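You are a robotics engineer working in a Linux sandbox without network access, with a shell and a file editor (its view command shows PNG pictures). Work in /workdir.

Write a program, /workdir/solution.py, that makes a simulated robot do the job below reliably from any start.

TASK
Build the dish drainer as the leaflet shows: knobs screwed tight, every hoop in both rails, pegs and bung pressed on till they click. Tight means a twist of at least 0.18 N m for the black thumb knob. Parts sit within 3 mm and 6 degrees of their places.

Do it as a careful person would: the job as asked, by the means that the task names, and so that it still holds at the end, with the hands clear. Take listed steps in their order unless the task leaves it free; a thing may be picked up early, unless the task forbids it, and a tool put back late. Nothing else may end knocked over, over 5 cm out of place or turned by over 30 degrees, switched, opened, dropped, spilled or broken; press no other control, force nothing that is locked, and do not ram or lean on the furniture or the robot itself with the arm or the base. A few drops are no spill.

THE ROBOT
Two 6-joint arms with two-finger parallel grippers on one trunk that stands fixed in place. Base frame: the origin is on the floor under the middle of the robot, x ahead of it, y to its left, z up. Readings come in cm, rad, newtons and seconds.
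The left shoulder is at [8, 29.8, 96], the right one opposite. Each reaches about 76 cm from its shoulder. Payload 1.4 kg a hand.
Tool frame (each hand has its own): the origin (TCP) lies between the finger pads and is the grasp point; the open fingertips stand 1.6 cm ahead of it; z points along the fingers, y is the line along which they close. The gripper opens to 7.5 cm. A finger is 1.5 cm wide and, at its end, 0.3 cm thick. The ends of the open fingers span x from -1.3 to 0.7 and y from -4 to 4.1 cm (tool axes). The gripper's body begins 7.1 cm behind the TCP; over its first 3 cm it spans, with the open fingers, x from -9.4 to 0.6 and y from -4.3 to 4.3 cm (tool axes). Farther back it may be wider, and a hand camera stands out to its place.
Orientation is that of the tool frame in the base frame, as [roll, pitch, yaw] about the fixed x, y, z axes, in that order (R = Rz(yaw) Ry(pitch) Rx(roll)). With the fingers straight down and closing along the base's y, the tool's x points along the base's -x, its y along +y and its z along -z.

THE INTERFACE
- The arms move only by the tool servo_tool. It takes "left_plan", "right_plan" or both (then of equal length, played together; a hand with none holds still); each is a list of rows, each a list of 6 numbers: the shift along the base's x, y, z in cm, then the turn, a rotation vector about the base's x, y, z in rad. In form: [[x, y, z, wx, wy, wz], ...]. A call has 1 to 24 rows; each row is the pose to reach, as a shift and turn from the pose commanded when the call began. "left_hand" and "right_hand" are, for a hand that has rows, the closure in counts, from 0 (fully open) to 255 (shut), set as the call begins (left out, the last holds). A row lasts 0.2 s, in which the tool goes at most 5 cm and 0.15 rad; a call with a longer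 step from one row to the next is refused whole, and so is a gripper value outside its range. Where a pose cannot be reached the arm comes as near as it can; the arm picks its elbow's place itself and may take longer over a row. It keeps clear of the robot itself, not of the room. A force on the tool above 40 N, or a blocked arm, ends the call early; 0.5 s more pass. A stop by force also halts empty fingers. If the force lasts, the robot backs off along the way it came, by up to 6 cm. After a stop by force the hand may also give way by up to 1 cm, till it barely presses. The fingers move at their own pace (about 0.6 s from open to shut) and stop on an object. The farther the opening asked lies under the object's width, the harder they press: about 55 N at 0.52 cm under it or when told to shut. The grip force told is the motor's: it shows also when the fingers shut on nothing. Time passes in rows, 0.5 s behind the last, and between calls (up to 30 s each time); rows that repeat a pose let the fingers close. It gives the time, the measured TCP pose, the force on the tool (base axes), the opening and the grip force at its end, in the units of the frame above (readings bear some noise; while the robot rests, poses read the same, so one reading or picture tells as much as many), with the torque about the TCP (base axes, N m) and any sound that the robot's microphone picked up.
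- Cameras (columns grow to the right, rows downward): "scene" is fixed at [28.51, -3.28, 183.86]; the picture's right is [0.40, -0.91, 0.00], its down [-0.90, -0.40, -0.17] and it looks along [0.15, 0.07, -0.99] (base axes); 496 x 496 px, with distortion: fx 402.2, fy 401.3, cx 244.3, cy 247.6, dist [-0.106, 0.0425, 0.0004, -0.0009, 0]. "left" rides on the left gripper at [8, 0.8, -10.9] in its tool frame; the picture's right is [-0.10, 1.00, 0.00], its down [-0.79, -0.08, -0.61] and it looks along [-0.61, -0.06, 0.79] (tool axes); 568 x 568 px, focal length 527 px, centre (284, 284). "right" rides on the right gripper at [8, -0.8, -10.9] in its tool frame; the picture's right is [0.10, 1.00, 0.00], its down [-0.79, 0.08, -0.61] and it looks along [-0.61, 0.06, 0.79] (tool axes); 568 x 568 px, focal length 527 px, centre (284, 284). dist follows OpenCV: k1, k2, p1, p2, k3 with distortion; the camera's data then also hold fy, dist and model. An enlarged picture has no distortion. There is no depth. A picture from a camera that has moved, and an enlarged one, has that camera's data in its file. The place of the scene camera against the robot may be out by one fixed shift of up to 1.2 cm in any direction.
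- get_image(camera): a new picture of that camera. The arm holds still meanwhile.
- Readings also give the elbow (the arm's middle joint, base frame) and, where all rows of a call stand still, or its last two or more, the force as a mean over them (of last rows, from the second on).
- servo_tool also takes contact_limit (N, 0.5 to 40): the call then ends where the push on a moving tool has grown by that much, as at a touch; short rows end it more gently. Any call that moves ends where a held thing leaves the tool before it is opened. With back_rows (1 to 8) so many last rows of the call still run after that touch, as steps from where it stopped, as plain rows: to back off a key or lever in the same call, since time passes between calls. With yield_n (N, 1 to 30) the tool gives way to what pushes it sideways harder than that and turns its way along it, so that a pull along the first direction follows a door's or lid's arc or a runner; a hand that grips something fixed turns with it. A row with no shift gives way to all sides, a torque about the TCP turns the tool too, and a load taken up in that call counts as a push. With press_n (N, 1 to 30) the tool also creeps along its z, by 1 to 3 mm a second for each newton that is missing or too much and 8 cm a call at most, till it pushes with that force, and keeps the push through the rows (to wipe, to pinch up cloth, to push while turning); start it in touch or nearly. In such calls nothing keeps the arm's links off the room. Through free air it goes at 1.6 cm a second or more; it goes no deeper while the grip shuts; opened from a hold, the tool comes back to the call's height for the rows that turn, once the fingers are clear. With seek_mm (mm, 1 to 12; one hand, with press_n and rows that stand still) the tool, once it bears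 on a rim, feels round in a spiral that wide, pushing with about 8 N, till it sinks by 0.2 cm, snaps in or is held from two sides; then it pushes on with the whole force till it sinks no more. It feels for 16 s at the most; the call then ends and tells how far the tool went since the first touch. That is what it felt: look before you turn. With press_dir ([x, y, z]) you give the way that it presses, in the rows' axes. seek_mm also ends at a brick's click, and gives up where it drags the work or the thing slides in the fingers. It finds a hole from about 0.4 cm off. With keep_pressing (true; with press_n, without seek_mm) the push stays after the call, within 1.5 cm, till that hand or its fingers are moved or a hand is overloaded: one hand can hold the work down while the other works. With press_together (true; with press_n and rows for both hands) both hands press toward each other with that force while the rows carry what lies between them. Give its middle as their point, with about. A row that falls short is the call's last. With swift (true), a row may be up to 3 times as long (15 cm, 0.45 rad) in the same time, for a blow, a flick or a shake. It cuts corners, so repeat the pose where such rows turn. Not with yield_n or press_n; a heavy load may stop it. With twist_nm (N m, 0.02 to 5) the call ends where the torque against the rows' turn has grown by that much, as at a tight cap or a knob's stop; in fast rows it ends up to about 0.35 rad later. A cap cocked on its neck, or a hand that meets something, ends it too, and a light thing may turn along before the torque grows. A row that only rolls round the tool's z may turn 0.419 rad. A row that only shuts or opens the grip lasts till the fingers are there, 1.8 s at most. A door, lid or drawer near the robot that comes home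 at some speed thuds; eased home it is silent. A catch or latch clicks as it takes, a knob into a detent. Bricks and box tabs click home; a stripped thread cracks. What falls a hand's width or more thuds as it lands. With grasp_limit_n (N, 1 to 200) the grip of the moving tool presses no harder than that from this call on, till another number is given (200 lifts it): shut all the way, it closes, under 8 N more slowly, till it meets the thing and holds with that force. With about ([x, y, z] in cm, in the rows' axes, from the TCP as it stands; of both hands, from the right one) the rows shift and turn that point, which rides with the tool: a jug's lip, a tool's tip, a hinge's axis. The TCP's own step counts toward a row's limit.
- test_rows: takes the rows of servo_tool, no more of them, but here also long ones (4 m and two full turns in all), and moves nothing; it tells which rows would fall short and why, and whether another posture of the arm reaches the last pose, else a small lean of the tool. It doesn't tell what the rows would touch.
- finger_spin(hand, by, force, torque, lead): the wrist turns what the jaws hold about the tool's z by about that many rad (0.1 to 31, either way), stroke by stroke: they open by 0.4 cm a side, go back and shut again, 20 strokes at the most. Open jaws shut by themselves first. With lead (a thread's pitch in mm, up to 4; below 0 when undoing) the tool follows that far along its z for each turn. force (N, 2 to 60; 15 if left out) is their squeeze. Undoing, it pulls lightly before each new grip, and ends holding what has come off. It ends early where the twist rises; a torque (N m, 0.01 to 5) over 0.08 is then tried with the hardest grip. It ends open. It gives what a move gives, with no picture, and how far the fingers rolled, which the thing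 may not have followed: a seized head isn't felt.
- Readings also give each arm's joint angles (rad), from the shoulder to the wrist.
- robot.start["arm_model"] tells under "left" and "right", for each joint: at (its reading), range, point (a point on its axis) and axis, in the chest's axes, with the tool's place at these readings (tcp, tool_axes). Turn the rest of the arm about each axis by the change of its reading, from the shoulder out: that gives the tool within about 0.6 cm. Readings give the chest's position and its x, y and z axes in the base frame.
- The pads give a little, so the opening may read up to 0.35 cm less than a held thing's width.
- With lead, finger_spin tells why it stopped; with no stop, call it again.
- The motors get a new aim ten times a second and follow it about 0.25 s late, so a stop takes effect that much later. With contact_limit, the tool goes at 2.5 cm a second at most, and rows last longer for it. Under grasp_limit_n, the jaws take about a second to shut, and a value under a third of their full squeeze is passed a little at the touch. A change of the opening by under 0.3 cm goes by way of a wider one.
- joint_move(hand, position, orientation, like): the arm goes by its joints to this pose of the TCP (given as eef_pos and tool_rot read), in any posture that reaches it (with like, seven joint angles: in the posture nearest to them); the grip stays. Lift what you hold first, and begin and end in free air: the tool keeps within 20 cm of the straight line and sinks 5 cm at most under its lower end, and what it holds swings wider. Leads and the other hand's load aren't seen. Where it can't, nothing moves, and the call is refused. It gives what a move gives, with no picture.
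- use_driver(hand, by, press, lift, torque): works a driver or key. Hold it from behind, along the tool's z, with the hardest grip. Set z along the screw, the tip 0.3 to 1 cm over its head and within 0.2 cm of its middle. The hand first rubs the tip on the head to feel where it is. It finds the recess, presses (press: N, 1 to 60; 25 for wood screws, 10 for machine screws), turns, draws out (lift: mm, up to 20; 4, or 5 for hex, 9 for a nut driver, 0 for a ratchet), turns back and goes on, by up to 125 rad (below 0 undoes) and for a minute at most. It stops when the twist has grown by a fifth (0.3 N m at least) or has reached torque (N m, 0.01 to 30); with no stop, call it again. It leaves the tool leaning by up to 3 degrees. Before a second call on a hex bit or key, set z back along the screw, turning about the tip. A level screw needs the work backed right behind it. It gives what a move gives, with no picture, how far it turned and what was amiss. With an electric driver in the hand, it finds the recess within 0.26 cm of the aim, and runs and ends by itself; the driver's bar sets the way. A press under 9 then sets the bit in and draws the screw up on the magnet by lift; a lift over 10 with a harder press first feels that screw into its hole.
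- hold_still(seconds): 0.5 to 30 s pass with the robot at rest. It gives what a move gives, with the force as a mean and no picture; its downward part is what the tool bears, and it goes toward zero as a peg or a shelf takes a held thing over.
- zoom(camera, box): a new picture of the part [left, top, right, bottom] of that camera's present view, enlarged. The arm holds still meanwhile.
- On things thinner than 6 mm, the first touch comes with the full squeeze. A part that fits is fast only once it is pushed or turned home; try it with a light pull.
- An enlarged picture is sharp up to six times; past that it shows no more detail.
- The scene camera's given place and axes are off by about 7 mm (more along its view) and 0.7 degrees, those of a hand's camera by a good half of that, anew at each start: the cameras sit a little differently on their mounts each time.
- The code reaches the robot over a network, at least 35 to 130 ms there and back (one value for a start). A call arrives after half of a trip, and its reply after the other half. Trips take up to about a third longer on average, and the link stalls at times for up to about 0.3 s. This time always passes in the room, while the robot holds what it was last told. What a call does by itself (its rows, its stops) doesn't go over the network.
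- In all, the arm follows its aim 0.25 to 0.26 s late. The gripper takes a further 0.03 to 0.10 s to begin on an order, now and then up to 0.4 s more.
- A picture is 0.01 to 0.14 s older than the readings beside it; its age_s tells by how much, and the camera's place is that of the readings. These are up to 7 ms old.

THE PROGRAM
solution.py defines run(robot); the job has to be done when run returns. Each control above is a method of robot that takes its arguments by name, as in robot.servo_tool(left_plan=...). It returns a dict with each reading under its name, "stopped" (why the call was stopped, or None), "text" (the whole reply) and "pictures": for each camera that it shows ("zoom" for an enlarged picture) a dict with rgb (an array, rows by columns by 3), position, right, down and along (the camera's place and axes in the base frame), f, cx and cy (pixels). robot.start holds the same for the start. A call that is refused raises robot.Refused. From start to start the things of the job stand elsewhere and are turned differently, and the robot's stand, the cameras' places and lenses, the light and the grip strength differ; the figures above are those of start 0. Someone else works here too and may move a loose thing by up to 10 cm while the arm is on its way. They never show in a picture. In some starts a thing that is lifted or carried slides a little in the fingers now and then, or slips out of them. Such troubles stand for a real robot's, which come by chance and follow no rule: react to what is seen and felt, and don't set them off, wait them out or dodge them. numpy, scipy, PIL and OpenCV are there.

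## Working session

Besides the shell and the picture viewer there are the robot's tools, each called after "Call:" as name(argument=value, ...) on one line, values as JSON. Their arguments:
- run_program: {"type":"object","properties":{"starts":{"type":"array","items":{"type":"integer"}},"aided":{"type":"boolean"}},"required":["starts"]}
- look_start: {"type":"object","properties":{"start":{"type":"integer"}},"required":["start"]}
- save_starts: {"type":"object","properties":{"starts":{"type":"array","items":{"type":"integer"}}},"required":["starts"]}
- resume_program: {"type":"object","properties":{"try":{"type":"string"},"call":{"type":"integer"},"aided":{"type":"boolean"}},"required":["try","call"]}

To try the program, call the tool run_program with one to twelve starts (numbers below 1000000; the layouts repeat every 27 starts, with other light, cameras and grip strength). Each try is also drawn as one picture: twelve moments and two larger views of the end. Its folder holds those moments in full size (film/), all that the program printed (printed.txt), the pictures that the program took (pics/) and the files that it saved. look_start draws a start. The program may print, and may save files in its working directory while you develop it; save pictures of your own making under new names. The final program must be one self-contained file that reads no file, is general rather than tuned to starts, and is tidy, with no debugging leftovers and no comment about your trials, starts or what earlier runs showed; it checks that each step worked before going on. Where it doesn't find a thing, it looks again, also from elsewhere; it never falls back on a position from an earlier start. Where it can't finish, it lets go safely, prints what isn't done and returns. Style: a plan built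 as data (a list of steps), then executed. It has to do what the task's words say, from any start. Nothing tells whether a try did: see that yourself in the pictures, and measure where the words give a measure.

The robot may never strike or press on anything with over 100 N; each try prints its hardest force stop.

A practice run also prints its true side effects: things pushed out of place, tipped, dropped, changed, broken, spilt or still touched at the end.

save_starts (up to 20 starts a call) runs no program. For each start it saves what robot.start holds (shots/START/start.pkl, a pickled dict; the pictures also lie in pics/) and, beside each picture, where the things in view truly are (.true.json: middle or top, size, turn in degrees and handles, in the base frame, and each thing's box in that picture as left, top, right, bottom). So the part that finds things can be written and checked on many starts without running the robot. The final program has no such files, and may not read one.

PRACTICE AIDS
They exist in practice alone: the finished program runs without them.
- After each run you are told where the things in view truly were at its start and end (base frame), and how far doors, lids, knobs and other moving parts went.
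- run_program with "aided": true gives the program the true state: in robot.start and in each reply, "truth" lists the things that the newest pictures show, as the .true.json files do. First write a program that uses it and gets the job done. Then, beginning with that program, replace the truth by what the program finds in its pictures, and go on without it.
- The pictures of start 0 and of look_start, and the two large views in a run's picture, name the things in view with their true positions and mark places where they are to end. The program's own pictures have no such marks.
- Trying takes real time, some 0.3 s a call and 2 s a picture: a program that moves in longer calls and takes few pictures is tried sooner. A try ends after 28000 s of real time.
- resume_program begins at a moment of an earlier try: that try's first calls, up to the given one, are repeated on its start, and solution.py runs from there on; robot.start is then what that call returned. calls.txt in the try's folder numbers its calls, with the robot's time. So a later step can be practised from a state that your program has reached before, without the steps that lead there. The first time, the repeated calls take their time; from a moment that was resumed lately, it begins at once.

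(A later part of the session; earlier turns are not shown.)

```bash
cd /workdir; cat src/e_bench.py
```

```text
# ---------------------------------------------------------------- the bench

MAT_THICKNESS = 0.7
HIGHEST_TABLE = 77.0
TALLEST = 11.5
TRUNK = {"platform": block((-30, 16.5), (-45, 45), (0, 90)), "shoulders": block((-30, 12.5), (-37, 37), (0, 101))}
BERTH = block((-15, 36), (-12.5, 12.5), (0, 140))
STOCK = {STAND: 1, RAIL: 2, DIVIDER: 1, PEG: 3, BUNG: 1, CUP: 1, KNOB: 4, HOOP: 6}


class Match(namedtuple("Match", "likeness pose view count leaning", defaults=(1000, False))):
    """Matches in one view are ranked by how many edges speak for them."""

    @property
    def evidence(self):
        return (self.likeness - 0.35 - 0.06 * self.leaning) * self.count

    @property
    def upright(self):
        return self.pose[2, 2] > 0.99

    def __lt__(self, other):
        return self.evidence < other.evidence

    def __gt__(self, other):
        return self.evidence > other.evidence


class Thing:
    """A shape on the table. It is sure once it has been seen from close by."""

    def __init__(self, shape, T):
        self.shape, self.pose, self.origin = shape, T, T
        self.mounted = self.leaning = False
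        self.sure = shape is HOOP

    @property
    def middle(self):
        return apply(self.pose, self.shape.middle)


@lru_cache(maxsize=64)
def whole_hand(opening):
    return Shape(hand_shape(opening).solids + [WRIST, CAMERA])


class Bench:
    """What is known of the table, and how the arms get about over it."""

    def __init__(self, robot):
        self.link = Link(robot)
        self.arms = [Arm(self.link, side) for side in ("left", "right")]
        self.at_work = None
        self.things, self.refuted = [], []
        self.furniture = dict(TRUNK)
        self.lots = np.random.default_rng(0)
        self.table = HIGHEST_TABLE
        self.mat = self.mat_yaw = self.area = self.base = None
        self.scene_error = np.eye(4)
        self.scene_balance = np.ones(3)
        self.whole_scene = None

    def gap(self, shape, T, ignore=(), enough=3.0):
        """The least room between a shape and what is on and round the table."""
        skin = apply(T, shape.skin)
        low, high = skin.min(0) - enough, skin.max(0) + enough
        least = min([enough] + [solid.distance(skin).min() for solid in self.furniture.values()
                                if not solid.beyond(low, high)])
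        back = inv(T)
        for thing in self.things:
            if least <= 0 or thing in ignore:
                continue
            at = thing.pose[:3, 3]
            if norm(at - np.clip(at, low, high)) > thing.shape.radius:
                continue
            points = apply(back @ thing.pose, thing.shape.skin).T.copy()
            for solid in shape.solids:
                near = (abs(points - solid.middle[:, None]) < solid.half[:, None] + least).all(0)
                if near.any():
                    least = min(least, solid.distance(points.T[near]).min())
        return least

    def floor_gap(self, shape, T):
        if self.mat is None:
            return np.inf
        skin = apply(T, shape.skin)
        return (skin - self.on_ground(skin))[:, 2].min()

    def wrist_gap(self, arm, tool):
        """The room round an arm's wrist, and between its end and where the other arm waits."""
        wrist = arm.frames(tool)[3]
        y = sum(other.chain.foot[1] + other.errors[FOOT][1] for other in self.arms if other is not arm)
        points = np.r_[apply(tool, whole_hand(OPEN).corners), apply(wrist, WRIST_MOTORS.corners)]
        return min(BERTH.distance(points - y * Y).min(), self.gap(WRIST_MOTORS, wrist, [arm.held]),
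                   self.floor_gap(WRIST_MOTORS, wrist))

    def arm_gap(self, arm, tool):
        moving = [(whole_hand(round(arm.opening, 1)), tool)]
        if arm.held:
            moving.append((arm.held.shape, tool @ arm.hold))
        gaps = [min(self.gap(*each, [arm.held]), self.floor_gap(*each)) for each in moving]
        return min(self.wrist_gap(arm, tool), *gaps)

    def routes(self, arm, start, goal, detours):
        """Ways between two poses: over ever greater heights or, as detours, drawn by lot."""
        def lifted(tool, height):
            q = arm.angles(raised(tool, max(height - tool[2, 3], 0)))
            limits = arm.chain.limits + [0.06, -0.06]
            return np.clip(np.clip(q, *limits.T), *(limits.T + arm.errors[OFFSETS]))

        for rise in self.lots.uniform(6, 28, 100) if detours else (0, 3, 6, 10, 14, 20, 28):
            height = min(start[2, 3], goal[2, 3]) + rise
            first, last = (lifted(pose(self.lots.normal(0, 3 * detours, 3)) @ end, height) for end in (start, goal))
            middle = [np.where(self.lots.random(6) < 0.5, first, last)] if detours else []
            corners, poses = [arm.angles(start), first, *middle, last, arm.angles(goal)], []
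            for a, b in zip(corners, corners[1:]):
                count = int((abs(b - a) / [0.07, 0.08, 0.1, 0.1, 0.1, 0.12]).max()) + 1
                poses += [arm.placed(q) for q in np.linspace(a, b, count + 1)[1:]]
            yield poses

    def travel(self, arm, goal, rest=3):
        """Goes to a pose by the lowest way that is clear."""
        def tightness(poses):
            """Less than the usual room will do only next to a tight start or goal."""
            total = 0
            for tool in poses:
                wish = min([2.5] + [gap + 0.3 * norm(change(end, tool) * [1, 1, 1, 8, 8, 8]) for end, gap in ends])
                gap = self.arm_gap(arm, tool) + 0.3
                if gap < min(wish, 0.8):
                    return np.inf
                total += max(wish - gap, 0)
            return total

        ends = [(end, self.arm_gap(arm, end)) for end in (arm.aim, goal)]
        least, best = np.inf, None
        for detours in (False, True):
            for poses in self.routes(arm, arm.aim, goal, detours):
                if least and (cost := tightness(poses)) < least:
                    least, best = cost, poses
            if best:
                arm.play(best, rest)
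                return
        raise Trouble(f"the {arm.side} arm has no clear way")

    def park(self, arm):
        home = pose(arm.chain.foot + arm.errors[FOOT] + [16, 0, 8], downward(0, 20))
        if norm(change(arm.aim, home)) > 0.5:
            self.travel(arm, home, rest=0)

    def scene_view(self, points=None):
        """An enlarged picture from the fixed camera, of some points or of all it sees."""
        size = len(self.link.robot.start["pictures"]["scene"]["rgb"])
        box = [0, 0, size, size] if points is None else self.whole_scene.box_round(points)
        picture = self.link.picture("scene", box)
        bodies = []
        for arm in self.arms:
            bodies += whole_hand(round(arm.opening, 1)).bodies(arm.tool, 2.0)
            bodies += [(LINK, T, 1.0) for T in arm.frames(arm.tool)[1:3]]
        return View(picture, self.scene_error @ camera_of(picture), bodies, self.scene_balance)

    def find_base(self):
        view = self.whole_scene = self.scene_view()
        places = np.array(list(itertools.product(range(30, 80), range(-35, 35), (70, 75, 80))), float)
        stances = [turn(Z * yaw * DEG) for yaw in range(0, 360, 5)]
        fits = [fit(BASE, T, [view], (1, 1, 3, 0.7, 0.7, 3)) for T in search(BASE, view, stances, places, 0.7)]
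        rough = max(fits, key=lambda found: found.support).pose
        view = self.scene_view(apply(rough, circle(HALF_LENGTH + 4, 0)))
        fits = [fit(BASE, rough @ turn(Z * yaw), [view], (0.6, 0.6, 1.5, 0.5, 0.5, 1)) for yaw in (0, np.pi)]
        found = max(fits, key=lambda found: found.support)
        if found.support < 0.35:
            raise Trouble("the base is not to be seen")
        self.scene_balance = self.scene_balance * view.whitening(apply(found.pose, WHITE_FLOOR))
        level = turn(swing(found.pose[:3, 2], Z), found.pose[:3, 3])
        self.scene_error = level @ self.scene_error
        self.base = Thing(BASE, level @ found.pose)
        self.things = [self.base]
        self.whole_scene = self.scene_view()
        x, _, z = self.base.pose[:3, 3]
        self.furniture["leaflet"] = block((x + 14, 150), (-150, 150), (0, z + 35))

    def viewpoints(self, arm, targets, distance, count, lean=1.0):
        """Clear poses, drawn by lot, from which the hand camera faces one of the targets."""
        found = []
        for _ in range(40 * count):
            axes = downward(*self.lots.uniform((-110, -30, -30), (110, 40, 30)) * lean)
            target = targets[self.lots.integers(len(targets))]
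            tool = pose(target - axes @ apply(arm.mount, distance * unit(Z - 0.15 * Y)), axes)
            if arm.room(tool) > 0.15 and self.arm_gap(arm, tool) > 2.5:
                found.append(tool)
            if len(found) == count:
                break
        return found

    def calibrate(self, arm):
        """Finds the errors of an arm's readings by looking at the base from many sides."""
        base, used = self.base.pose, [np.zeros(6)]
        arm.sightings = []
        for k in range(20):
            first = len(used) == 1
            targets = apply(base, [(0, 0, 0)] if first else [(0, y, 0) for y in (-13, -8, 0, 8, 13)])
            options = self.viewpoints(arm, targets, 42 if first else (34, 38, 31)[k % 3], 25, 0.4 if first else 1)
            if not options:
                continue
            tool = max(options, key=lambda T: norm((arm.angles(T) - used) * [2, 1, 1, 1, 2, 1], axis=1).min())
            arm.set_opening((OPEN, 2.5, 5.0, 1.0)[k % 4])
            self.travel(arm, tool)
            picture = self.link.picture(arm.side)
            in_hand = View(picture, arm.mount)
            found = fit(hand_shape(round(arm.opening, 2)), np.eye(4), [in_hand],
                        np.full(6, 0.3 if first else 0.08), frame=pose(in_hand.eye))
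            if found.support > 0.5:
                arm.note(None, inv(found.pose) @ in_hand.camera, found.information, 0.05)
                arm.calibrate()
            view = arm.view(picture)
            doubt = np.array([1, 1, 1, 2, 2, 2]) * max(1.2 - 0.2 * len(used), 0.3)
            guesses = [base]
            if len(used) < 4:
                places = base[:3, 3] + list(itertools.product(range(-10, 11), range(-10, 11), (-4, -2, 0, 2, 4)))
                stances = [pose(rotation=rot(Z * yaw * DEG) @ base[:3, :3]) for yaw in range(-9, 10, 3)]
                guesses += search(BASE, view, stances, places, 0.7)
            fits = [fit(BASE, T, [view], doubt, frame=pose(view.eye)) for T in guesses]
            fits = [fit(BASE, found.pose, [view], doubt / 2, frame=pose(view.eye)) for found in fits]
            found = max(fits, key=lambda found: (found.support - 0.2) * found.count)
            if found.support > 0.45:
                arm.note(arm.reading, base @ inv(found.pose) @ view.camera, found.information, 0.06)
                used.append(arm.angles(tool))
                if first:
                    arm.balance = arm.balance * view.whitening(apply(found.pose, WHITE_FLOOR))
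                if (arm.calibrate() < 6)[[s[0] is not None for s in arm.sightings]].sum() >= 12:
                    break
        else:
            raise Trouble(f"the {arm.side} arm could not be calibrated")
        arm.set_opening(OPEN)

    def shift_base(self, T):
        """Takes a new pose for the base and for all that is mounted on it."""
        motion = T @ inv(self.base.pose)
        for thing in self.things:
            if thing.mounted or thing is self.base:
                thing.pose = motion @ thing.pose

    def level_base(self):
        T = self.base.pose
        self.shift_base(pose([*T[:2, 3], self.table + MAT_THICKNESS], rot(Z * math.atan2(T[1, 0], T[0, 0]))))

    def assembly(self):
        """The base with its rails, and the bodies that may hide them."""
        members = [self.base] + [rail for rail in self.all_of(RAIL) if rail.mounted]
        shape = Assembly([(thing.shape, inv(self.base.pose) @ thing.pose) for thing in members])
        return shape, self.bodies(*members)

    def refind_base(self, view):
        """Looks for the base anywhere near its last place; tells whether it was there."""
        self.level_base()
        shape, bodies = self.assembly()
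        T = self.base.pose
        stances = [pose(rotation=rot(Z * yaw * DEG) @ T[:3, :3]) for yaw in range(-24, 25, 2)]
        fits = [fit(shape, guess, [view], (0.5, 0.5, 0.15, 0.2, 0.2, 1.5), bodies)
                for guess in search(shape, view, stances, grid(T[:3, 3], 12, 12, 0.6), 0.5)]
        found = max(fits, key=lambda found: (found.support - 0.2) * found.count)
        if found.support > 0.45:
            self.shift_base(found.pose)
            self.level_base()
        return found.support > 0.45

    def find_fixture(self, shape, places, rotation=np.eye(3)):
        view = self.whole_scene
        stances = [pose(rotation=rot(Z * yaw * DEG) @ rotation) for yaw in range(-30, 31, 2)]
        fits = [fit(shape, T, [view], (1, 1, 1e-3, 1e-3, 1e-3, 2)) for T in search(shape, view, stances, places, 0.8)]
        return max(fits, key=lambda found: found.support)

    def find_mat(self):
        """Takes the table, and the walls round it, from where the mat lies."""
        base = self.base.pose
        found = self.find_fixture(MAT, grid(base[:3, 3], 20, 25, 1.0), base[:3, :3])
        if found.support < 0.4:
            raise Trouble("the mat is not to be seen")
        self.table = base[2, 3] - MAT_THICKNESS
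        self.mat, self.mat_yaw = Solid(apply(found.pose, MAT.solids[0].points)), rotvec(found.pose)[2]
        (near, right, _), (far, left, _) = self.mat.points.min(0), self.mat.points.max(0)
        self.furniture["wall"] = block((-50, 150), (right - 99, right - 17.5), (0, 200))
        self.area = np.array([(near - 4, right - 18), (far + 18, left + 17.5)])

    def find_leaflet(self):
        behind = np.r_[self.mat.points[:, 0].max() + 9, self.mat.middle[1], self.table]
        found = self.find_fixture(LEAFLET, grid(behind, 10, 40, 1.0))
        if found.support > 0.4:
            self.furniture["leaflet"] = Solid(apply(found.pose, LEAFLET.solids[0].points))

    def inside_mat(self, points):
        return -self.mat.distance(np.c_[points[:, :2], np.full(len(points), self.table - 20)])

    def on_ground(self, points):
        """The points brought down onto the table, the mat or the base."""
        z = self.table + MAT_THICKNESS * (self.inside_mat(points) > 0)
        in_base = (abs(apply(inv(self.base.pose), points)[:, :2]) < (HALF_WIDTH, HALF_LENGTH)).all(1)
        return np.c_[points[:, :2], np.where(in_base, self.base.pose[2, 3] + FLOOR, z)]

    def bodies(self, *but):
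        return [(self.furniture["leaflet"], np.eye(4), 0.5)] + [
            body for thing in self.things if thing not in but
            for body in thing.shape.bodies(thing.pose, -0.15 if thing is self.base else 0.15)]

    def in_sight(self, view, points, bodies):
        return view.shows(points) & ~hidden(view.eye, points, view.hidden_by + bodies)

    def match(self, part, guess, view, bodies, slack, lean=0.02):
        """Fits a part to a view; the likeness, from 0 to 1, counts outline and colour.

        Shifting or turning may move the part's sides by slack, and tilting by lean.
        """
        if self.in_sight(view, apply(guess, part.inner), bodies).mean() < 0.2:
            return Match(0.0, guess, view)
        turns = np.array([lean, lean, slack]) / np.sqrt(guess[:3, :3] ** 2 @ part.leverage ** 2) / DEG
        found = fit(part, guess, [view], (slack, slack, min(slack, 0.3), *turns), bodies,
                    pose(apply(guess, part.middle)))
        seen = self.in_sight(view, apply(found.pose, part.inner), bodies).mean()
        swatch = apply(found.pose, part.swatch)
        swatch = swatch[self.in_sight(view, swatch, bodies)]
        coloured = view.has_colour(part.colour, swatch).sum() / max(len(swatch), 1)
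        likeness = found.support * min(coloured / 0.85, 1) * min(seen / 0.45, 0.8 + 0.2 * seen)
        usual = guess[2, :3] @ part.rests[0][2, :3] > 0.8
        return Match(likeness * (1.0 if usual else 0.95), found.pose, view, found.count)

    def spot(self, part, view, places, bodies, keep=4, lean=0.02):
        """The best matches for a part at rest on one of the places."""
        places = self.on_ground(places)
        places = places[((places[:, :2] > self.area[0]) & (places[:, :2] < self.area[1])).all(1)]
        middles = [places + apply(rest, part.swatch.mean(0)) for rest in part.rests]
        places = places[np.any([view.has_colour(part.colour, middle) for middle in middles], axis=0)]
        places = places[self.in_sight(view, places + apply(part.rests[0], part.middle), bodies)]
        if not len(places):
            return []
        slack = 0.3 + part.radius / 80
        guesses = [guess for k, rest in enumerate(part.rests)
                   for guess in search(part, view, part.stances(rest, 2 * slack), places, slack, 2 if k else keep)]
        return [self.match(part, guess, view, bodies, slack, lean) for guess in guesses]

    def all_of(self, part):
        return [thing for thing in self.things if thing.shape is part]

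    def missing(self):
        return [part for part, count in STOCK.items() if len(self.all_of(part)) < count]

    def vacant(self, part, T, but=None):
        """Whether a part could be there without passing through a known thing."""
        inner = apply(T, part.inner)
        inside = [solid.distance(apply(inv(at), inner)) < 0 for solid, at, _ in self.bodies(but)]
        within = [solid.distance(apply(inv(T) @ thing.pose, thing.shape.skin)).min()
                  for thing in self.things if thing is not but for solid in part.solids]
        return np.any(inside, axis=0).mean() < 0.15 and min(within) > -0.9

    def agreement(self, part, matches):
        """How well two views from different places, and no earlier close look, speak for a part."""
        best = max(matches)
        second = max((m.likeness for m in matches if norm(m.view.eye - best.view.eye) > 8), default=0)
        middle = apply(best.pose, part.middle)
        doubts = sum(thing.shape is part and norm(thing.middle - middle) < 1.5 for thing in self.refuted)
        return min(best.likeness, second + 0.1) - 0.1 * doubts

    def take_stock(self, views, leads):
        """Adds the missing things that the newest view and one from elsewhere agree on."""
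        places = grid(np.r_[self.area.mean(0), self.table], *np.ptp(self.area, axis=0) / 2, 0.5)

        for part in STOCK:
            if part not in self.missing() or (part in (RAIL, HOOP) and not self.all_of(STAND)):
                continue
            bodies, bar = self.bodies(), max(0.74 - 0.012 * len(views), 0.72 * part.usual_likeness, 0.45)
            for matches in leads[part]:
                matches.append(self.match(part, max(matches).pose, views[-1], bodies, 0.4, 0.2))
            for new in self.spot(part, views[-1], places, bodies, 3 + 2 * STOCK[part], 0.2):
                if new.likeness > 0.4 and self.vacant(part, new.pose):
                    leads[part].append([new] + [self.match(part, new.pose, view, bodies, 0.4, 0.2) for view in views[:-1]])
            for matches in sorted(leads[part], key=lambda lead: -self.agreement(part, lead)):
                T = max(matches, key=lambda m: m.likeness - norm(m.view.eye - m.pose[:3, 3]) / 300).pose
                if self.agreement(part, matches) > bar and part in self.missing() and self.vacant(part, T):
                    self.things.append(Thing(part, T))
                    if part is STAND:
                        self.things += [Thing(HOOP, T @ slot) for slot in STAND_SLOTS]

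    def sweep(self):
        """Views of the table, first from the fixed camera, then by hand wherever least was seen."""
        cells = grid(np.r_[self.area.mean(0), self.table + 2], *np.ptp(self.area, axis=0) / 2, 3.0)
        cells = cells[self.furniture["leaflet"].distance(cells) > 0]
        weights = 1 / (1 + (np.maximum(-self.inside_mat(cells), 0) / 6) ** 2)
        tiles = list(grid(np.r_[self.mat.middle[:2] + [4, 0], self.table], 14, 42, 28))
        for thing in self.refuted[-1:]:
            weights += 3 * (norm(cells - thing.middle, axis=1) < 14)
            tiles.insert(0, thing.middle)
        for middle in tiles:
            yield self.scene_view(middle + circle(24, 3))
        while True:
            options = []
            for arm in self.arms:
                targets = self.lots.choice(cells, 40, p=weights / weights.sum())
                for tool in self.viewpoints(arm, targets, self.lots.uniform(32, 44), 12):
                    blank = arm.foresight(tool)
                    shown = blank.shows(cells, 30) & self.in_sight(blank, cells, self.bodies())
                    options.append((shown * np.minimum(48 / norm(cells - blank.eye, axis=1), 1) ** 3, arm, tool))
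            shown, arm, tool = max(options, key=lambda option: option[0] @ weights)
            weights = weights * (1 - 0.8 * shown)
            self.call_on(arm)
            self.travel(arm, tool)
            yield arm.look()

    def survey(self):
        """Looks round until nothing is missing."""
        self.call_on(None)
        views, leads = [], {part: [] for part in STOCK}
        for view in itertools.islice(self.sweep(), 30):
            views.append(view)
            self.take_stock(views, leads)
            view.cues.clear()
            if not self.missing():
                return
        raise Trouble(f"a {self.missing()[0].name} is not to be found")

    @contextlib.contextmanager
    def keeping_high(self):
        """Keeps the hands above anything that may stand on the table."""
        self.furniture["unseen"] = block((18, 150), (-150, 150), (0, self.table + TALLEST))
        try:
            yield
        finally:
            del self.furniture["unseen"]

    def call_on(self, arm):
        """Gets every other arm out of the way, first the one that has been at work."""
        for other in sorted(self.arms, key=lambda other: other is not self.at_work):
            if other is not arm:
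                self.park(other)
        self.at_work = arm
```

```bash
cd /workdir; cat src/f_handling.py
```

```text
# ---------------------------------------------------------------- handling

HOVER = 4.5
FOOTPRINT = Shape([block((-HALF_WIDTH, HALF_WIDTH), (-HALF_LENGTH, HALF_LENGTH), (-1, RIM))])
PROBE = Shape([lathe([(0.5, 0), (0.5, 1.5)])])
Move = namedtuple("Move", "cost arm grip opening start end")


class Handler(Bench):
    """Looks at loose things closely, picks them up and puts them down."""

    def nearest_arm(self, point):
        return min(self.arms, key=lambda arm: norm(point[:2] - arm.chain.foot[:2]))

    def loose(self, part=None):
        return [thing for thing in self.things if thing.shape not in (BASE, STAND)
                and not thing.mounted and part in (None, thing.shape)]

    def close_view(self, points, distance, bodies, unlike=None):
        """A slanting view from a hand that shows the most of the points, unlike another view."""
        middle = points.mean(0)
        arm = self.nearest_arm(middle)
        self.call_on(arm)
        if arm.opening < OPEN - 0.3:
            arm.set_opening(OPEN)

        def merit(tool):
            view = arm.foresight(tool)
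            shown = (view.shows(points, 25) & self.in_sight(view, points, bodies)).mean()
            slant = min(angle(view.eye - middle, Z), 50 * DEG)
            apart = min(angle(view.eye - middle, unlike.eye - middle), 60 * DEG) if unlike else 0
            return 3 * shown + slant + 2 * apart - 0.15 * norm(arm.angles(tool) - arm.angles(arm.aim))

        for farther in (0, 5, 10, 20):
            options = self.viewpoints(arm, [middle], distance + farther, 20)
            if options:
                self.travel(arm, max(options, key=merit))
                return arm.look()
        raise Trouble("there is no place to look from")

    def audit(self, view, *but):
        """Checks the other loose things that a close view happens to show; tells whether none is gone."""
        gone = []
        for thing in self.loose():
            part, bodies = thing.shape, self.bodies(thing)
            if (thing in but or part is HOOP or norm(thing.middle - view.eye) > 40
                    or self.in_sight(view, apply(thing.pose, np.r_[part.inner, part.swatch]), bodies).mean() < 0.75):
                continue
            found = self.match(part, thing.pose, view, bodies, 0.5, 0.1)
            if not thing.sure and found.upright and found.likeness > 0.9 * part.usual_likeness and part is not RAIL:
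                thing.pose, thing.sure = found.pose, True
            elif thing.sure and found.likeness < 0.12:
                thing.sure = False
                gone.append(thing)
        return not gone

    def look_out(self, arm, thing):
        """A view taken before the hand goes down, in which the neighbours must be where they were."""
        view = arm.look()
        if not self.audit(view, thing):
            raise Trouble(f"something near the {thing.shape.name} has been moved")
        return view

    def readings(self, thing, view):
        """Matches for a thing round its last place: lying flat, and leaning on something."""
        part, bodies = thing.shape, self.bodies(thing)
        flat = self.spot(part, view, grid(thing.middle, 2.4, 2.4, 0.3), bodies)
        best = max(flat, default=Match(0.0, thing.pose, view))
        leaning = [self.match(part, thing.pose, view, bodies, 0.3, 0.15)]
        if max(best, *leaning).likeness < 0.75 or not best.upright:
            upright = max((found for found in flat if found.upright), default=best)
            guesses = [thing.pose, best.pose] + [upright.pose] * (upright is not best)
            for guess, axis in itertools.product(guesses, circle(1, 0, count=6)):
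                tilt = turn(axis * min(0.55 / part.leverage[0], 0.45), apply(guess, part.middle))
                leaning.append(self.match(part, tilt @ guess, view, bodies, 0.3, 0.2))
        leaning = [self.match(part, found.pose, view, bodies, 0.1, 0.1) for found in sorted(leaning)[-6:]]
        matches = flat + [found._replace(leaning=True) for found in leaning]
        best = max(matches)
        if best.likeness < (0.8 if part.colour else 0.5):
            elsewhere = [found for found in self.spot(part, view, grid(thing.middle, 12, 12, 0.5), bodies, 6, 0.1)
                         if found.likeness > best.likeness + 0.05 and found.evidence > 0.7 * best.evidence
                         and self.vacant(part, found.pose, thing)]
            if elsewhere:
                return [max(elsewhere)]
        return matches

    def cross_check(self, thing, firsts, seconds):
        """Of the readings in two views, the way of lying that fits both best."""
        part, bodies = thing.shape, self.bodies(thing)

        def seen_like(found, anchor):
            shift = apply(anchor.pose, part.middle) - apply(found.pose, part.middle)
            again = self.match(part, pose(shift) @ found.pose, anchor.view, bodies, 0.35, 0.02 + 0.05 * found.leaning)
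            return again._replace(leaning=found.leaning)

        pairs = []
        for found in sorted(firsts)[-10:] + sorted(seconds)[-10:]:
            first = seen_like(seen_like(found, max(seconds)), max(firsts))
            pairs.append((first, seen_like(first, max(seconds))))
        return max(pairs, key=lambda pair: pair[0].evidence + pair[1].evidence)[1]

    def examine(self, thing):
        """Finds out just how a thing lies, from two sides unless it plainly stands upright.

        Tells whether it was there; if not, it is forgotten.
        """
        part, view, earlier = thing.shape, None, None
        for _ in range(4):
            before = thing.middle
            view = self.close_view(apply(thing.pose, part.inner), 20 + 1.2 * part.radius, self.bodies(thing), view)
            matches = self.readings(thing, view)
            self.audit(view, thing)
            found = max(matches)
            if found.likeness < 0.7 * part.usual_likeness:
                continue
            moved = norm(apply(found.pose, part.middle) - before) > 2.4
            if earlier and not moved:
                found = self.cross_check(thing, earlier, matches)
            thing.pose, thing.leaning = found.pose, found.leaning
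            if not moved and (earlier or found.upright and found.likeness > 0.6):
                thing.sure = True
                return True
            earlier = matches
        self.things.remove(thing)
        self.refuted.append(thing)
        return False

    def take_inventory(self):
        """Finds whatever is missing, and looks closely at whatever is in doubt."""
        with self.keeping_high():
            for _ in range(30):
                if self.missing():
                    self.survey()
                doubtful = [thing for thing in self.loose() if not thing.sure]
                if not doubtful:
                    return
                self.examine(min(doubtful, key=lambda thing: thing.middle[1]))
        raise Trouble("the parts cannot be made out")

    def locate(self, thing):
        """Measures a thing that is about to be gripped; tells whether it was there."""
        found = self.examine(thing)
        self.take_inventory()
        return found and thing in self.things

    def track(self, thing, view, slack):
        """Follows a thing as the hand comes nearer."""
        if thing.mounted:
            self.track_base(view, apply(inv(self.base.pose), thing.pose[:3, 3]))
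        lean, bodies = slack / 2 if thing.leaning else 0.015, self.bodies(thing)
        found = self.match(thing.shape, thing.pose, view, bodies, slack, lean)
        if found.likeness < 0.6:
            rough = self.match(thing.shape, thing.pose, view, bodies, 3 * slack, lean)
            other = self.match(thing.shape, rough.pose, view, bodies, slack, lean)
            if other.likeness > found.likeness + 0.1:
                found = other
        if found.likeness > 0.25:
            thing.pose = found.pose
        elif self.in_sight(view, apply(thing.pose, thing.shape.inner), bodies).mean() > 0.3 and not thing.mounted:
            raise Trouble(f"the {thing.shape.name} has moved")

    def reach(self, arm, thing, grip, poses, opening, rise=HOVER, ignore=(), spare=0.25):
        """Of some poses of a thing, the one where a grip is easiest, and its cost."""
        hand, options = whole_hand(round(opening, 1)), []
        for T in poses:
            tool = T @ grip.tool
            if tool[2, 2] > -0.25 or (hand.corners @ tool[2, :3]).min() + tool[2, 3] < self.table + 0.1:
                continue
            if arm.room(tool) > 0.06:
                room = min(map(arm.room, (tool, raised(tool, rise), backed(tool, HOVER))))
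                if room > 0.06:
                    options.append((0.3 / room + 0.2 * abs(arm.angles(tool)[5]), T, tool))
        best = (np.inf, None)
        for cost, T, tool in sorted(options, key=lambda option: option[0]):
            if cost < best[0] - 0.3 and self.floor_gap(hand, tool) > 0.1 and self.gap(hand, tool, ignore, 0.3) > 0.25:
                gap = min(self.gap(hand, backed(tool, h), ignore) for h in (0, 1.5, 3, HOVER))
                if gap > spare and min(self.wrist_gap(arm, raised(tool, h)) for h in (0, rise)) > 1.0:
                    sights = apply(T, [grip.point, grip.point * [1, 1, 0.2]])
                    cost += 1 / gap + 2 * hidden((tool @ arm.mount)[:3, 3], sights, self.bodies(thing, self.base)).sum()
                    best = min(best, (cost, T), key=lambda option: option[0])
        return best

    def holds(self, thing, grips, arms):
        """Moves without an end: the ways in which a thing can be gripped where it lies, best first."""
        part, found = thing.shape, []
        gap = self.floor_gap(part, thing.pose)
        starts = part.alike(raised(thing.pose, -max(gap, -0.4) if gap < 0.3 else 0))
        for grip, arm in itertools.product(grips, arms):
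            for play, extra in ((2.0, 0), (1.0, 1), (0.6, 5)):
                opening = min(grip.width + play, OPEN)
                cost, start = self.reach(arm, thing, grip, starts, opening)
                if start is not None:
                    start = pose(thing.pose[:3, 3], start[:3, :3])
                    found.append(Move(grip.cost + cost + extra, arm, grip, opening, start, None))
                    break
        return sorted(found, key=lambda move: move.cost)

    def plan_move(self, thing, holds, ends, rise=HOVER, spare=0.25):
        """The best move that takes a thing, by one of some holds, to one of some poses; or None."""
        best = None
        for hold in holds:
            if best and hold.cost > best.cost - 1:
                break
            cost, end = self.reach(hold.arm, thing, hold.grip, ends, hold.grip.width + 1.0, rise, [thing], spare)
            if end is not None and (not best or hold.cost + cost < best.cost):
                best = hold._replace(cost=hold.cost + cost, end=end)
        return best

    def grasp(self, thing, move):
        arm, grip = move.arm, move.grip
        thing.pose = thing.origin = move.start
        self.call_on(arm)
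        arm.set_opening(move.opening)
        self.travel(arm, backed(thing.pose @ grip.tool, HOVER))
        self.track(thing, self.look_out(arm, thing), 0.25)
        tool = thing.pose @ grip.tool
        arm.play([backed(tool, HOVER)] * 2 + between(backed(tool, HOVER), backed(tool, 0.3), 0.5), rest=3)
        self.track(thing, arm.look(), 0.1)
        arm.line(thing.pose @ grip.tool, 0.2, rest=1)
        arm.set_opening(0)
        hold = inv(arm.tool) @ thing.pose
        point = apply(hold, grip.point)
        hold = pose(-Y * point[1]) @ turn(swing((hold @ grip.tool)[:3, 1], Y), point) @ hold
        arm.held, arm.hold, arm.grip = thing, hold, grip
        if not arm.gripping:
            raise Trouble(f"the fingers missed the {thing.shape.name}")

    def pick(self, thing, move):
        self.grasp(thing, move)
        move.arm.line(raised(move.arm.tool, HOVER), 0.4 if thing.shape is HOOP else 0.8)

    def check_hold(self, arm, view):
        """Measures where the held thing is in the fingers; tells whether it was seen."""
        thing, tool = arm.held, arm.tool
        if not arm.gripping:
            raise Trouble(f"the {thing.shape.name} has slipped out")
        frame = tool @ pose(apply(arm.hold, arm.grip.point))
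        sway = 8 if thing.shape is HOOP else 1
        spread = np.array([0.04, 0.02, 0.04, 0.1 * sway, 0.4, 0.1])
        found = None
        for wide in (1, [8, 1, 8, 4, 12, 2], [20, 2, 20, 5, 30, 4]):
            other = fit(thing.shape, tool @ arm.hold, [view], spread * wide, self.bodies(thing), frame)
            if not found or other.support > found.support + 0.06 + 5 / (found.count + 1):
                found = other
        if found.support < 0.25 and found.count > 30:
            return False
        thing.pose, arm.hold = found.pose, inv(tool) @ found.pose
        return True

    def let_go(self, arm):
        thing, arm.held = arm.held, None
        if not thing.mounted:
            thing.pose = arm.tool @ arm.hold
        arm.set_opening(min(arm.grip.width + 1.0, OPEN))
        arm.line(backed(arm.aim, HOVER), 0.6, rest=2)

    def put_down(self, arm, end):
        """Sets the held thing down by sight or, if it is not seen, by touch."""
        self.travel(arm, raised(end @ inv(arm.hold), 3.0))
        if self.check_hold(arm, arm.look()):
            tool = end @ inv(arm.hold)
            near = raised(tool, 0.6)
            arm.play(between(arm.aim, near, 0.6) + between(near, raised(tool, -0.15), 0.2), rest=1)
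        else:
            arm.press(3, rest=15)
        self.let_go(arm)

    def free_places(self, thing, rotation, near, within, keep_out=()):
        """Places with room round them, nearest first: for each, the poses that fit there."""
        part, standing = thing.shape, thing.shape.standing(rotation)
        low, high = self.mat.points[:, :2].min(0) - [0, 15], self.mat.points[:, :2].max(0) + [0, 16]
        footprint = apply(standing, part.inner[::len(part.inner) // 20 + 1] / 0.75 - part.middle / 3)
        footprint = (footprint[:, None] + circle(1.0, 0, count=4)).reshape(-1, 3)
        turns = [turn(Z * (self.mat_yaw + yaw * DEG)) for yaw in range(0, 360, 90 if part is RAIL else 15)]
        footprints = np.vstack([apply(T, footprint) for T in turns])
        places, taken = self.on_ground(grid(near, within, within, 1.5)), []
        places = places[((places[:, :2] > low) & (places[:, :2] < high)).all(1)]
        for place in places[np.argsort(norm(places[:, :2] - near[:2], axis=1))]:
            if any(norm(place - other) < 4 for other in taken) or self.gap(PROBE, pose(place), [thing]) < 2.0:
                continue
            under = self.on_ground(footprints + place)
            fine = (under[:, 2] == place[2]) & ((under[:, :2] > low) & (under[:, :2] < high)).all(1)
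            for solid in keep_out:
                fine &= solid.distance(footprints + place) > 0
            poses = [pose(place) @ T @ standing for T in itertools.compress(turns, fine.reshape(len(turns), -1).all(1))]
            poses = [T for T in poses if self.gap(part, T, [thing], 2.0) == 2.0]
            if poses:
                taken.append(place)
                yield [each for T in poses for each in part.alike(T, 4 if rotation[2, 2] < 0.999 else 1)]

    def carry(self, thing, holds, places):
        """Takes a thing to the first of some places that it can be taken to; tells whether there was one."""
        for ends in itertools.islice(places, 24 if holds else 0):
            if move := self.plan_move(thing, holds, ends, spare=1.0):
                self.pick(thing, move)
                self.put_down(move.arm, move.end)
                return True
        return False

    def can_grip(self, arm, thing, T, grips):
        poses = thing.shape.alike(T, 4)
        return any(self.reach(arm, thing, grip, poses, grip.width + 1, ignore=[thing])[0] < np.inf for grip in grips)

    def set_aside(self, thing, keep_out=()):
        """Moves a thing to a handy place: upright, or lying so that the next grip can right it or turn it round."""
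        part, arm = thing.shape, self.nearest_arm(thing.middle)
        tilt, holds = angle(thing.pose[:3, 2], Z), self.holds(thing, part.grips, self.arms)
        righting = [grip for grip in part.grips if 40 < abs(grip.pitch) < (70 if part.leans else 55)]
        turning = [grip for grip in part.grips if grip.pitch == -90]
        for rest in part.rests:
            new_tilt = angle(rest[:3, 2], Z)
            if new_tilt > tilt + 0.6:
                break
            next_grips = [righting, turning] if 1 < new_tilt < 2 else [None]
            for grips, rotation in itertools.product(next_grips, part.releases(rest)):
                places = ([T for T in ends if not grips or self.can_grip(arm, thing, T, grips)]
                          for ends in self.free_places(thing, rotation, arm.chain.foot + 36 * X, 36, keep_out)
                          if new_tilt < tilt - 0.3 or norm(apply(ends[0], part.middle) - thing.middle) > 2)
                if self.carry(thing, holds, places):
                    return True
        return False

    def shift(self, thing, keep_out=()):
        """Sets a thing aside or, if it is hemmed in, one of its neighbours."""
        if self.set_aside(thing, keep_out):
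            return
        around = lathe([(15, 0), (15, 200)], *thing.middle[:2])
        for other in sorted(self.in_lane(around, self.loose()), key=lambda other: norm(other.middle - thing.middle)):
            if other is not thing and other.shape is not HOOP and other in self.things:
                if not self.locate(other) or self.set_aside(other, [*keep_out, around]):
                    return
        raise Trouble(f"the {thing.shape.name} cannot be gripped where it lies")

    def lane(self, shape, T, way):
        """The room that a shape sweeps on its way, with some to spare."""
        points = apply(T, shape.corners)
        points = points[ConvexHull(points).vertices, None] + np.r_[circle(2.2, -1, count=8), circle(2.2, 20, count=8)]
        return Solid(np.r_[points, points + way].reshape(-1, 3))

    def in_lane(self, lane, things):
        return [thing for thing in things if lane.distance(apply(thing.pose, thing.shape.points)).min() < 0]

    def working_place(self):
        """Where the base should stand so that a hand can turn straight above each stud."""
        base = self.base.pose
        front = self.mat.points[:, 0].min()

        def cost(goal):
            way = goal - base[:3, 3]
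            lane = self.lane(FOOTPRINT, base, way)
            studs = apply(base, [(*stud, 0) for stud in STUDS]) + way
            far = max(min(norm((stud - arm.frames(arm.aim)[0, :3, 3])[:2]) for arm in self.arms) for stud in studs)
            overhang = front + 0.5 - (apply(base, [(*post, 0) for post in STUDS + PINS]) + way)[:, 0].min()
            cramped = 17.5 - abs(studs[:, 1] - self.all_of(STAND)[0].middle[1]).min()
            return (0.3 * max(far - 43.5, 0) ** 2 + 2 * max(overhang, 0) ** 2 + 0.2 * max(overhang + 3, 0)
                    + 0.25 * max(cramped, 0) + 0.15 * norm(way) + min(norm(way), 0.7) + len(self.in_lane(lane, self.loose()))
                    + 99 * len(self.in_lane(lane, self.all_of(STAND))))

        return min(grid(base[:3, 3] - 10 * X, 12, 18, 1.0), key=cost)

    def rim_grip(self, way):
        """The arm and the grip for sliding the base, where the pull runs through its middle."""
        base = self.base.pose
        half = np.array([HALF_WIDTH, HALF_LENGTH]) - 0.2
        point = (way @ base[:3, :3])[:2]
        across = np.argmax(abs(point) / half)
        point *= half[across] / abs(point[across])
        options = []
        for aside, yaw, roll, arm in itertools.product((0, -2, 2, -4, 4), (0, 180), (0, -7, 7), self.arms):
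            at = point.copy()
            at[1 - across] = np.clip(at[1 - across] + aside, 3 - half[1 - across], half[1 - across] - 3)
            for grip in pinches((*at, RIM - 0.4), 0.4, 0.25, abs(aside) + abs(roll), yaw + 90 - 90 * across, roll)[22:27]:
                cost, _ = self.reach(arm, self.base, grip, [base], 2.4)
                if cost < np.inf and arm.room(pose(way) @ base @ grip.tool) > 0.1:
                    lane = self.lane(whole_hand(2.4), base @ grip.tool, way)
                    options.append((cost + grip.cost + 3 * len(self.in_lane(lane, self.loose())), arm, grip, lane))
        if not options:
            raise Trouble("the rim of the base is out of reach")
        return min(options, key=lambda option: option[0])[1:]

    def pull_base(self, arm, grip, way):
        self.call_on(arm)
        arm.set_opening(2.4)
        self.travel(arm, raised(self.base.pose @ grip.tool, HOVER))
        self.track_base(arm.look(), grip.point, 3.0)
        tool = self.base.pose @ grip.tool
        arm.line(raised(tool, 1.0), 0.7, rest=2)
        arm.line(tool, 0.3, rest=2)
        arm.set_opening(0)
        if not 0.15 < arm.opening < 0.8:
            raise Trouble("the fingers missed the rim")
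        end = pose(way) @ tool
        for force in (3, 4.5, 6, 8):
            left = (end[:3, 3] - arm.tool[:3, 3]) @ unit(way)
            if left > 0.6:
                path = between(pose(-left * unit(way)) @ end, end, 0.6)
                arm.play([arm.pushing(T, force * unit(way)) for T in path], rest=2)
        arm.line(arm.tool, 0.6)
        self.shift_base(pose((arm.tool - tool)[:3, 3]) @ self.base.pose)
        self.level_base()
        arm.set_opening(2.0)
        arm.line(raised(arm.aim, HOVER))

    def track_base(self, view, point, doubt=1.0):
        """Measures the base against the hand, most exactly round a point of the base."""
        shape, bodies = self.assembly()
        base = self.base.pose
        about = apply(base, point)
        guess = turn(swing(base[:3, 2], Z), about) @ base
        spread = np.array([0.12 * doubt, 0.12 * doubt, 0.08 + 0.04 * doubt, 0.4, 0.4, 0.3 * doubt])
        frame = pose(about, guess[:3, :3])
        found = fit(shape, guess, [view], spread, bodies, frame)
        if found.support < 0.7:
            others = [fit(shape, guess @ pose(Y * along), [view], (0.6, 0.25, *spread[2:5], 2), bodies, frame)
                      for along in (-1.5, -1, -0.5, 0, 0.5, 1, 1.5)]
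            other = fit(shape, max(others, key=lambda each: each.support).pose, [view], spread, bodies, frame)
            if other.support > found.support + 0.04:
                found = other
        if found.support < 0.35:
            raise Trouble("the base has moved")
        self.shift_base(found.pose)

    def check_base(self):
        """Finds the base again, by hand or else with the fixed camera."""
        for _ in range(2):
            if self.refind_base(self.close_view(apply(self.base.pose, BASE.skin[::9]), 38, [])):
                return
            self.call_on(None)
            self.refind_base(self.scene_view(apply(self.base.pose, circle(32, 0))))
        raise Trouble("the base is not to be found")

    def clear_way(self, way):
        """Sets aside what the base or the hand would run into; returns the arm and its grip."""
        lanes = [self.lane(FOOTPRINT, self.base.pose, way)]
        for _ in range(20):
            blocking = self.in_lane(lanes[0], self.loose())
            if not blocking:
                arm, grip, lane = self.rim_grip(way)
                lanes[1:] = [lane]
                blocking = self.in_lane(lane, self.loose())
                if not blocking:
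                    return arm, grip
            thing = max(blocking, key=lambda thing: thing.shape.radius)
            if self.locate(thing) and any(self.in_lane(lane, [thing]) for lane in lanes):
                self.shift(thing, lanes)
        raise Trouble("the way of the base cannot be cleared")

    def bring_base_near(self):
        for near_enough in (1.2, 2.1, 2.1):
            way = self.working_place() - self.base.pose[:3, 3]
            if norm(way) < near_enough:
                return
            self.pull_base(*self.clear_way(way), way)
            self.check_base()
```

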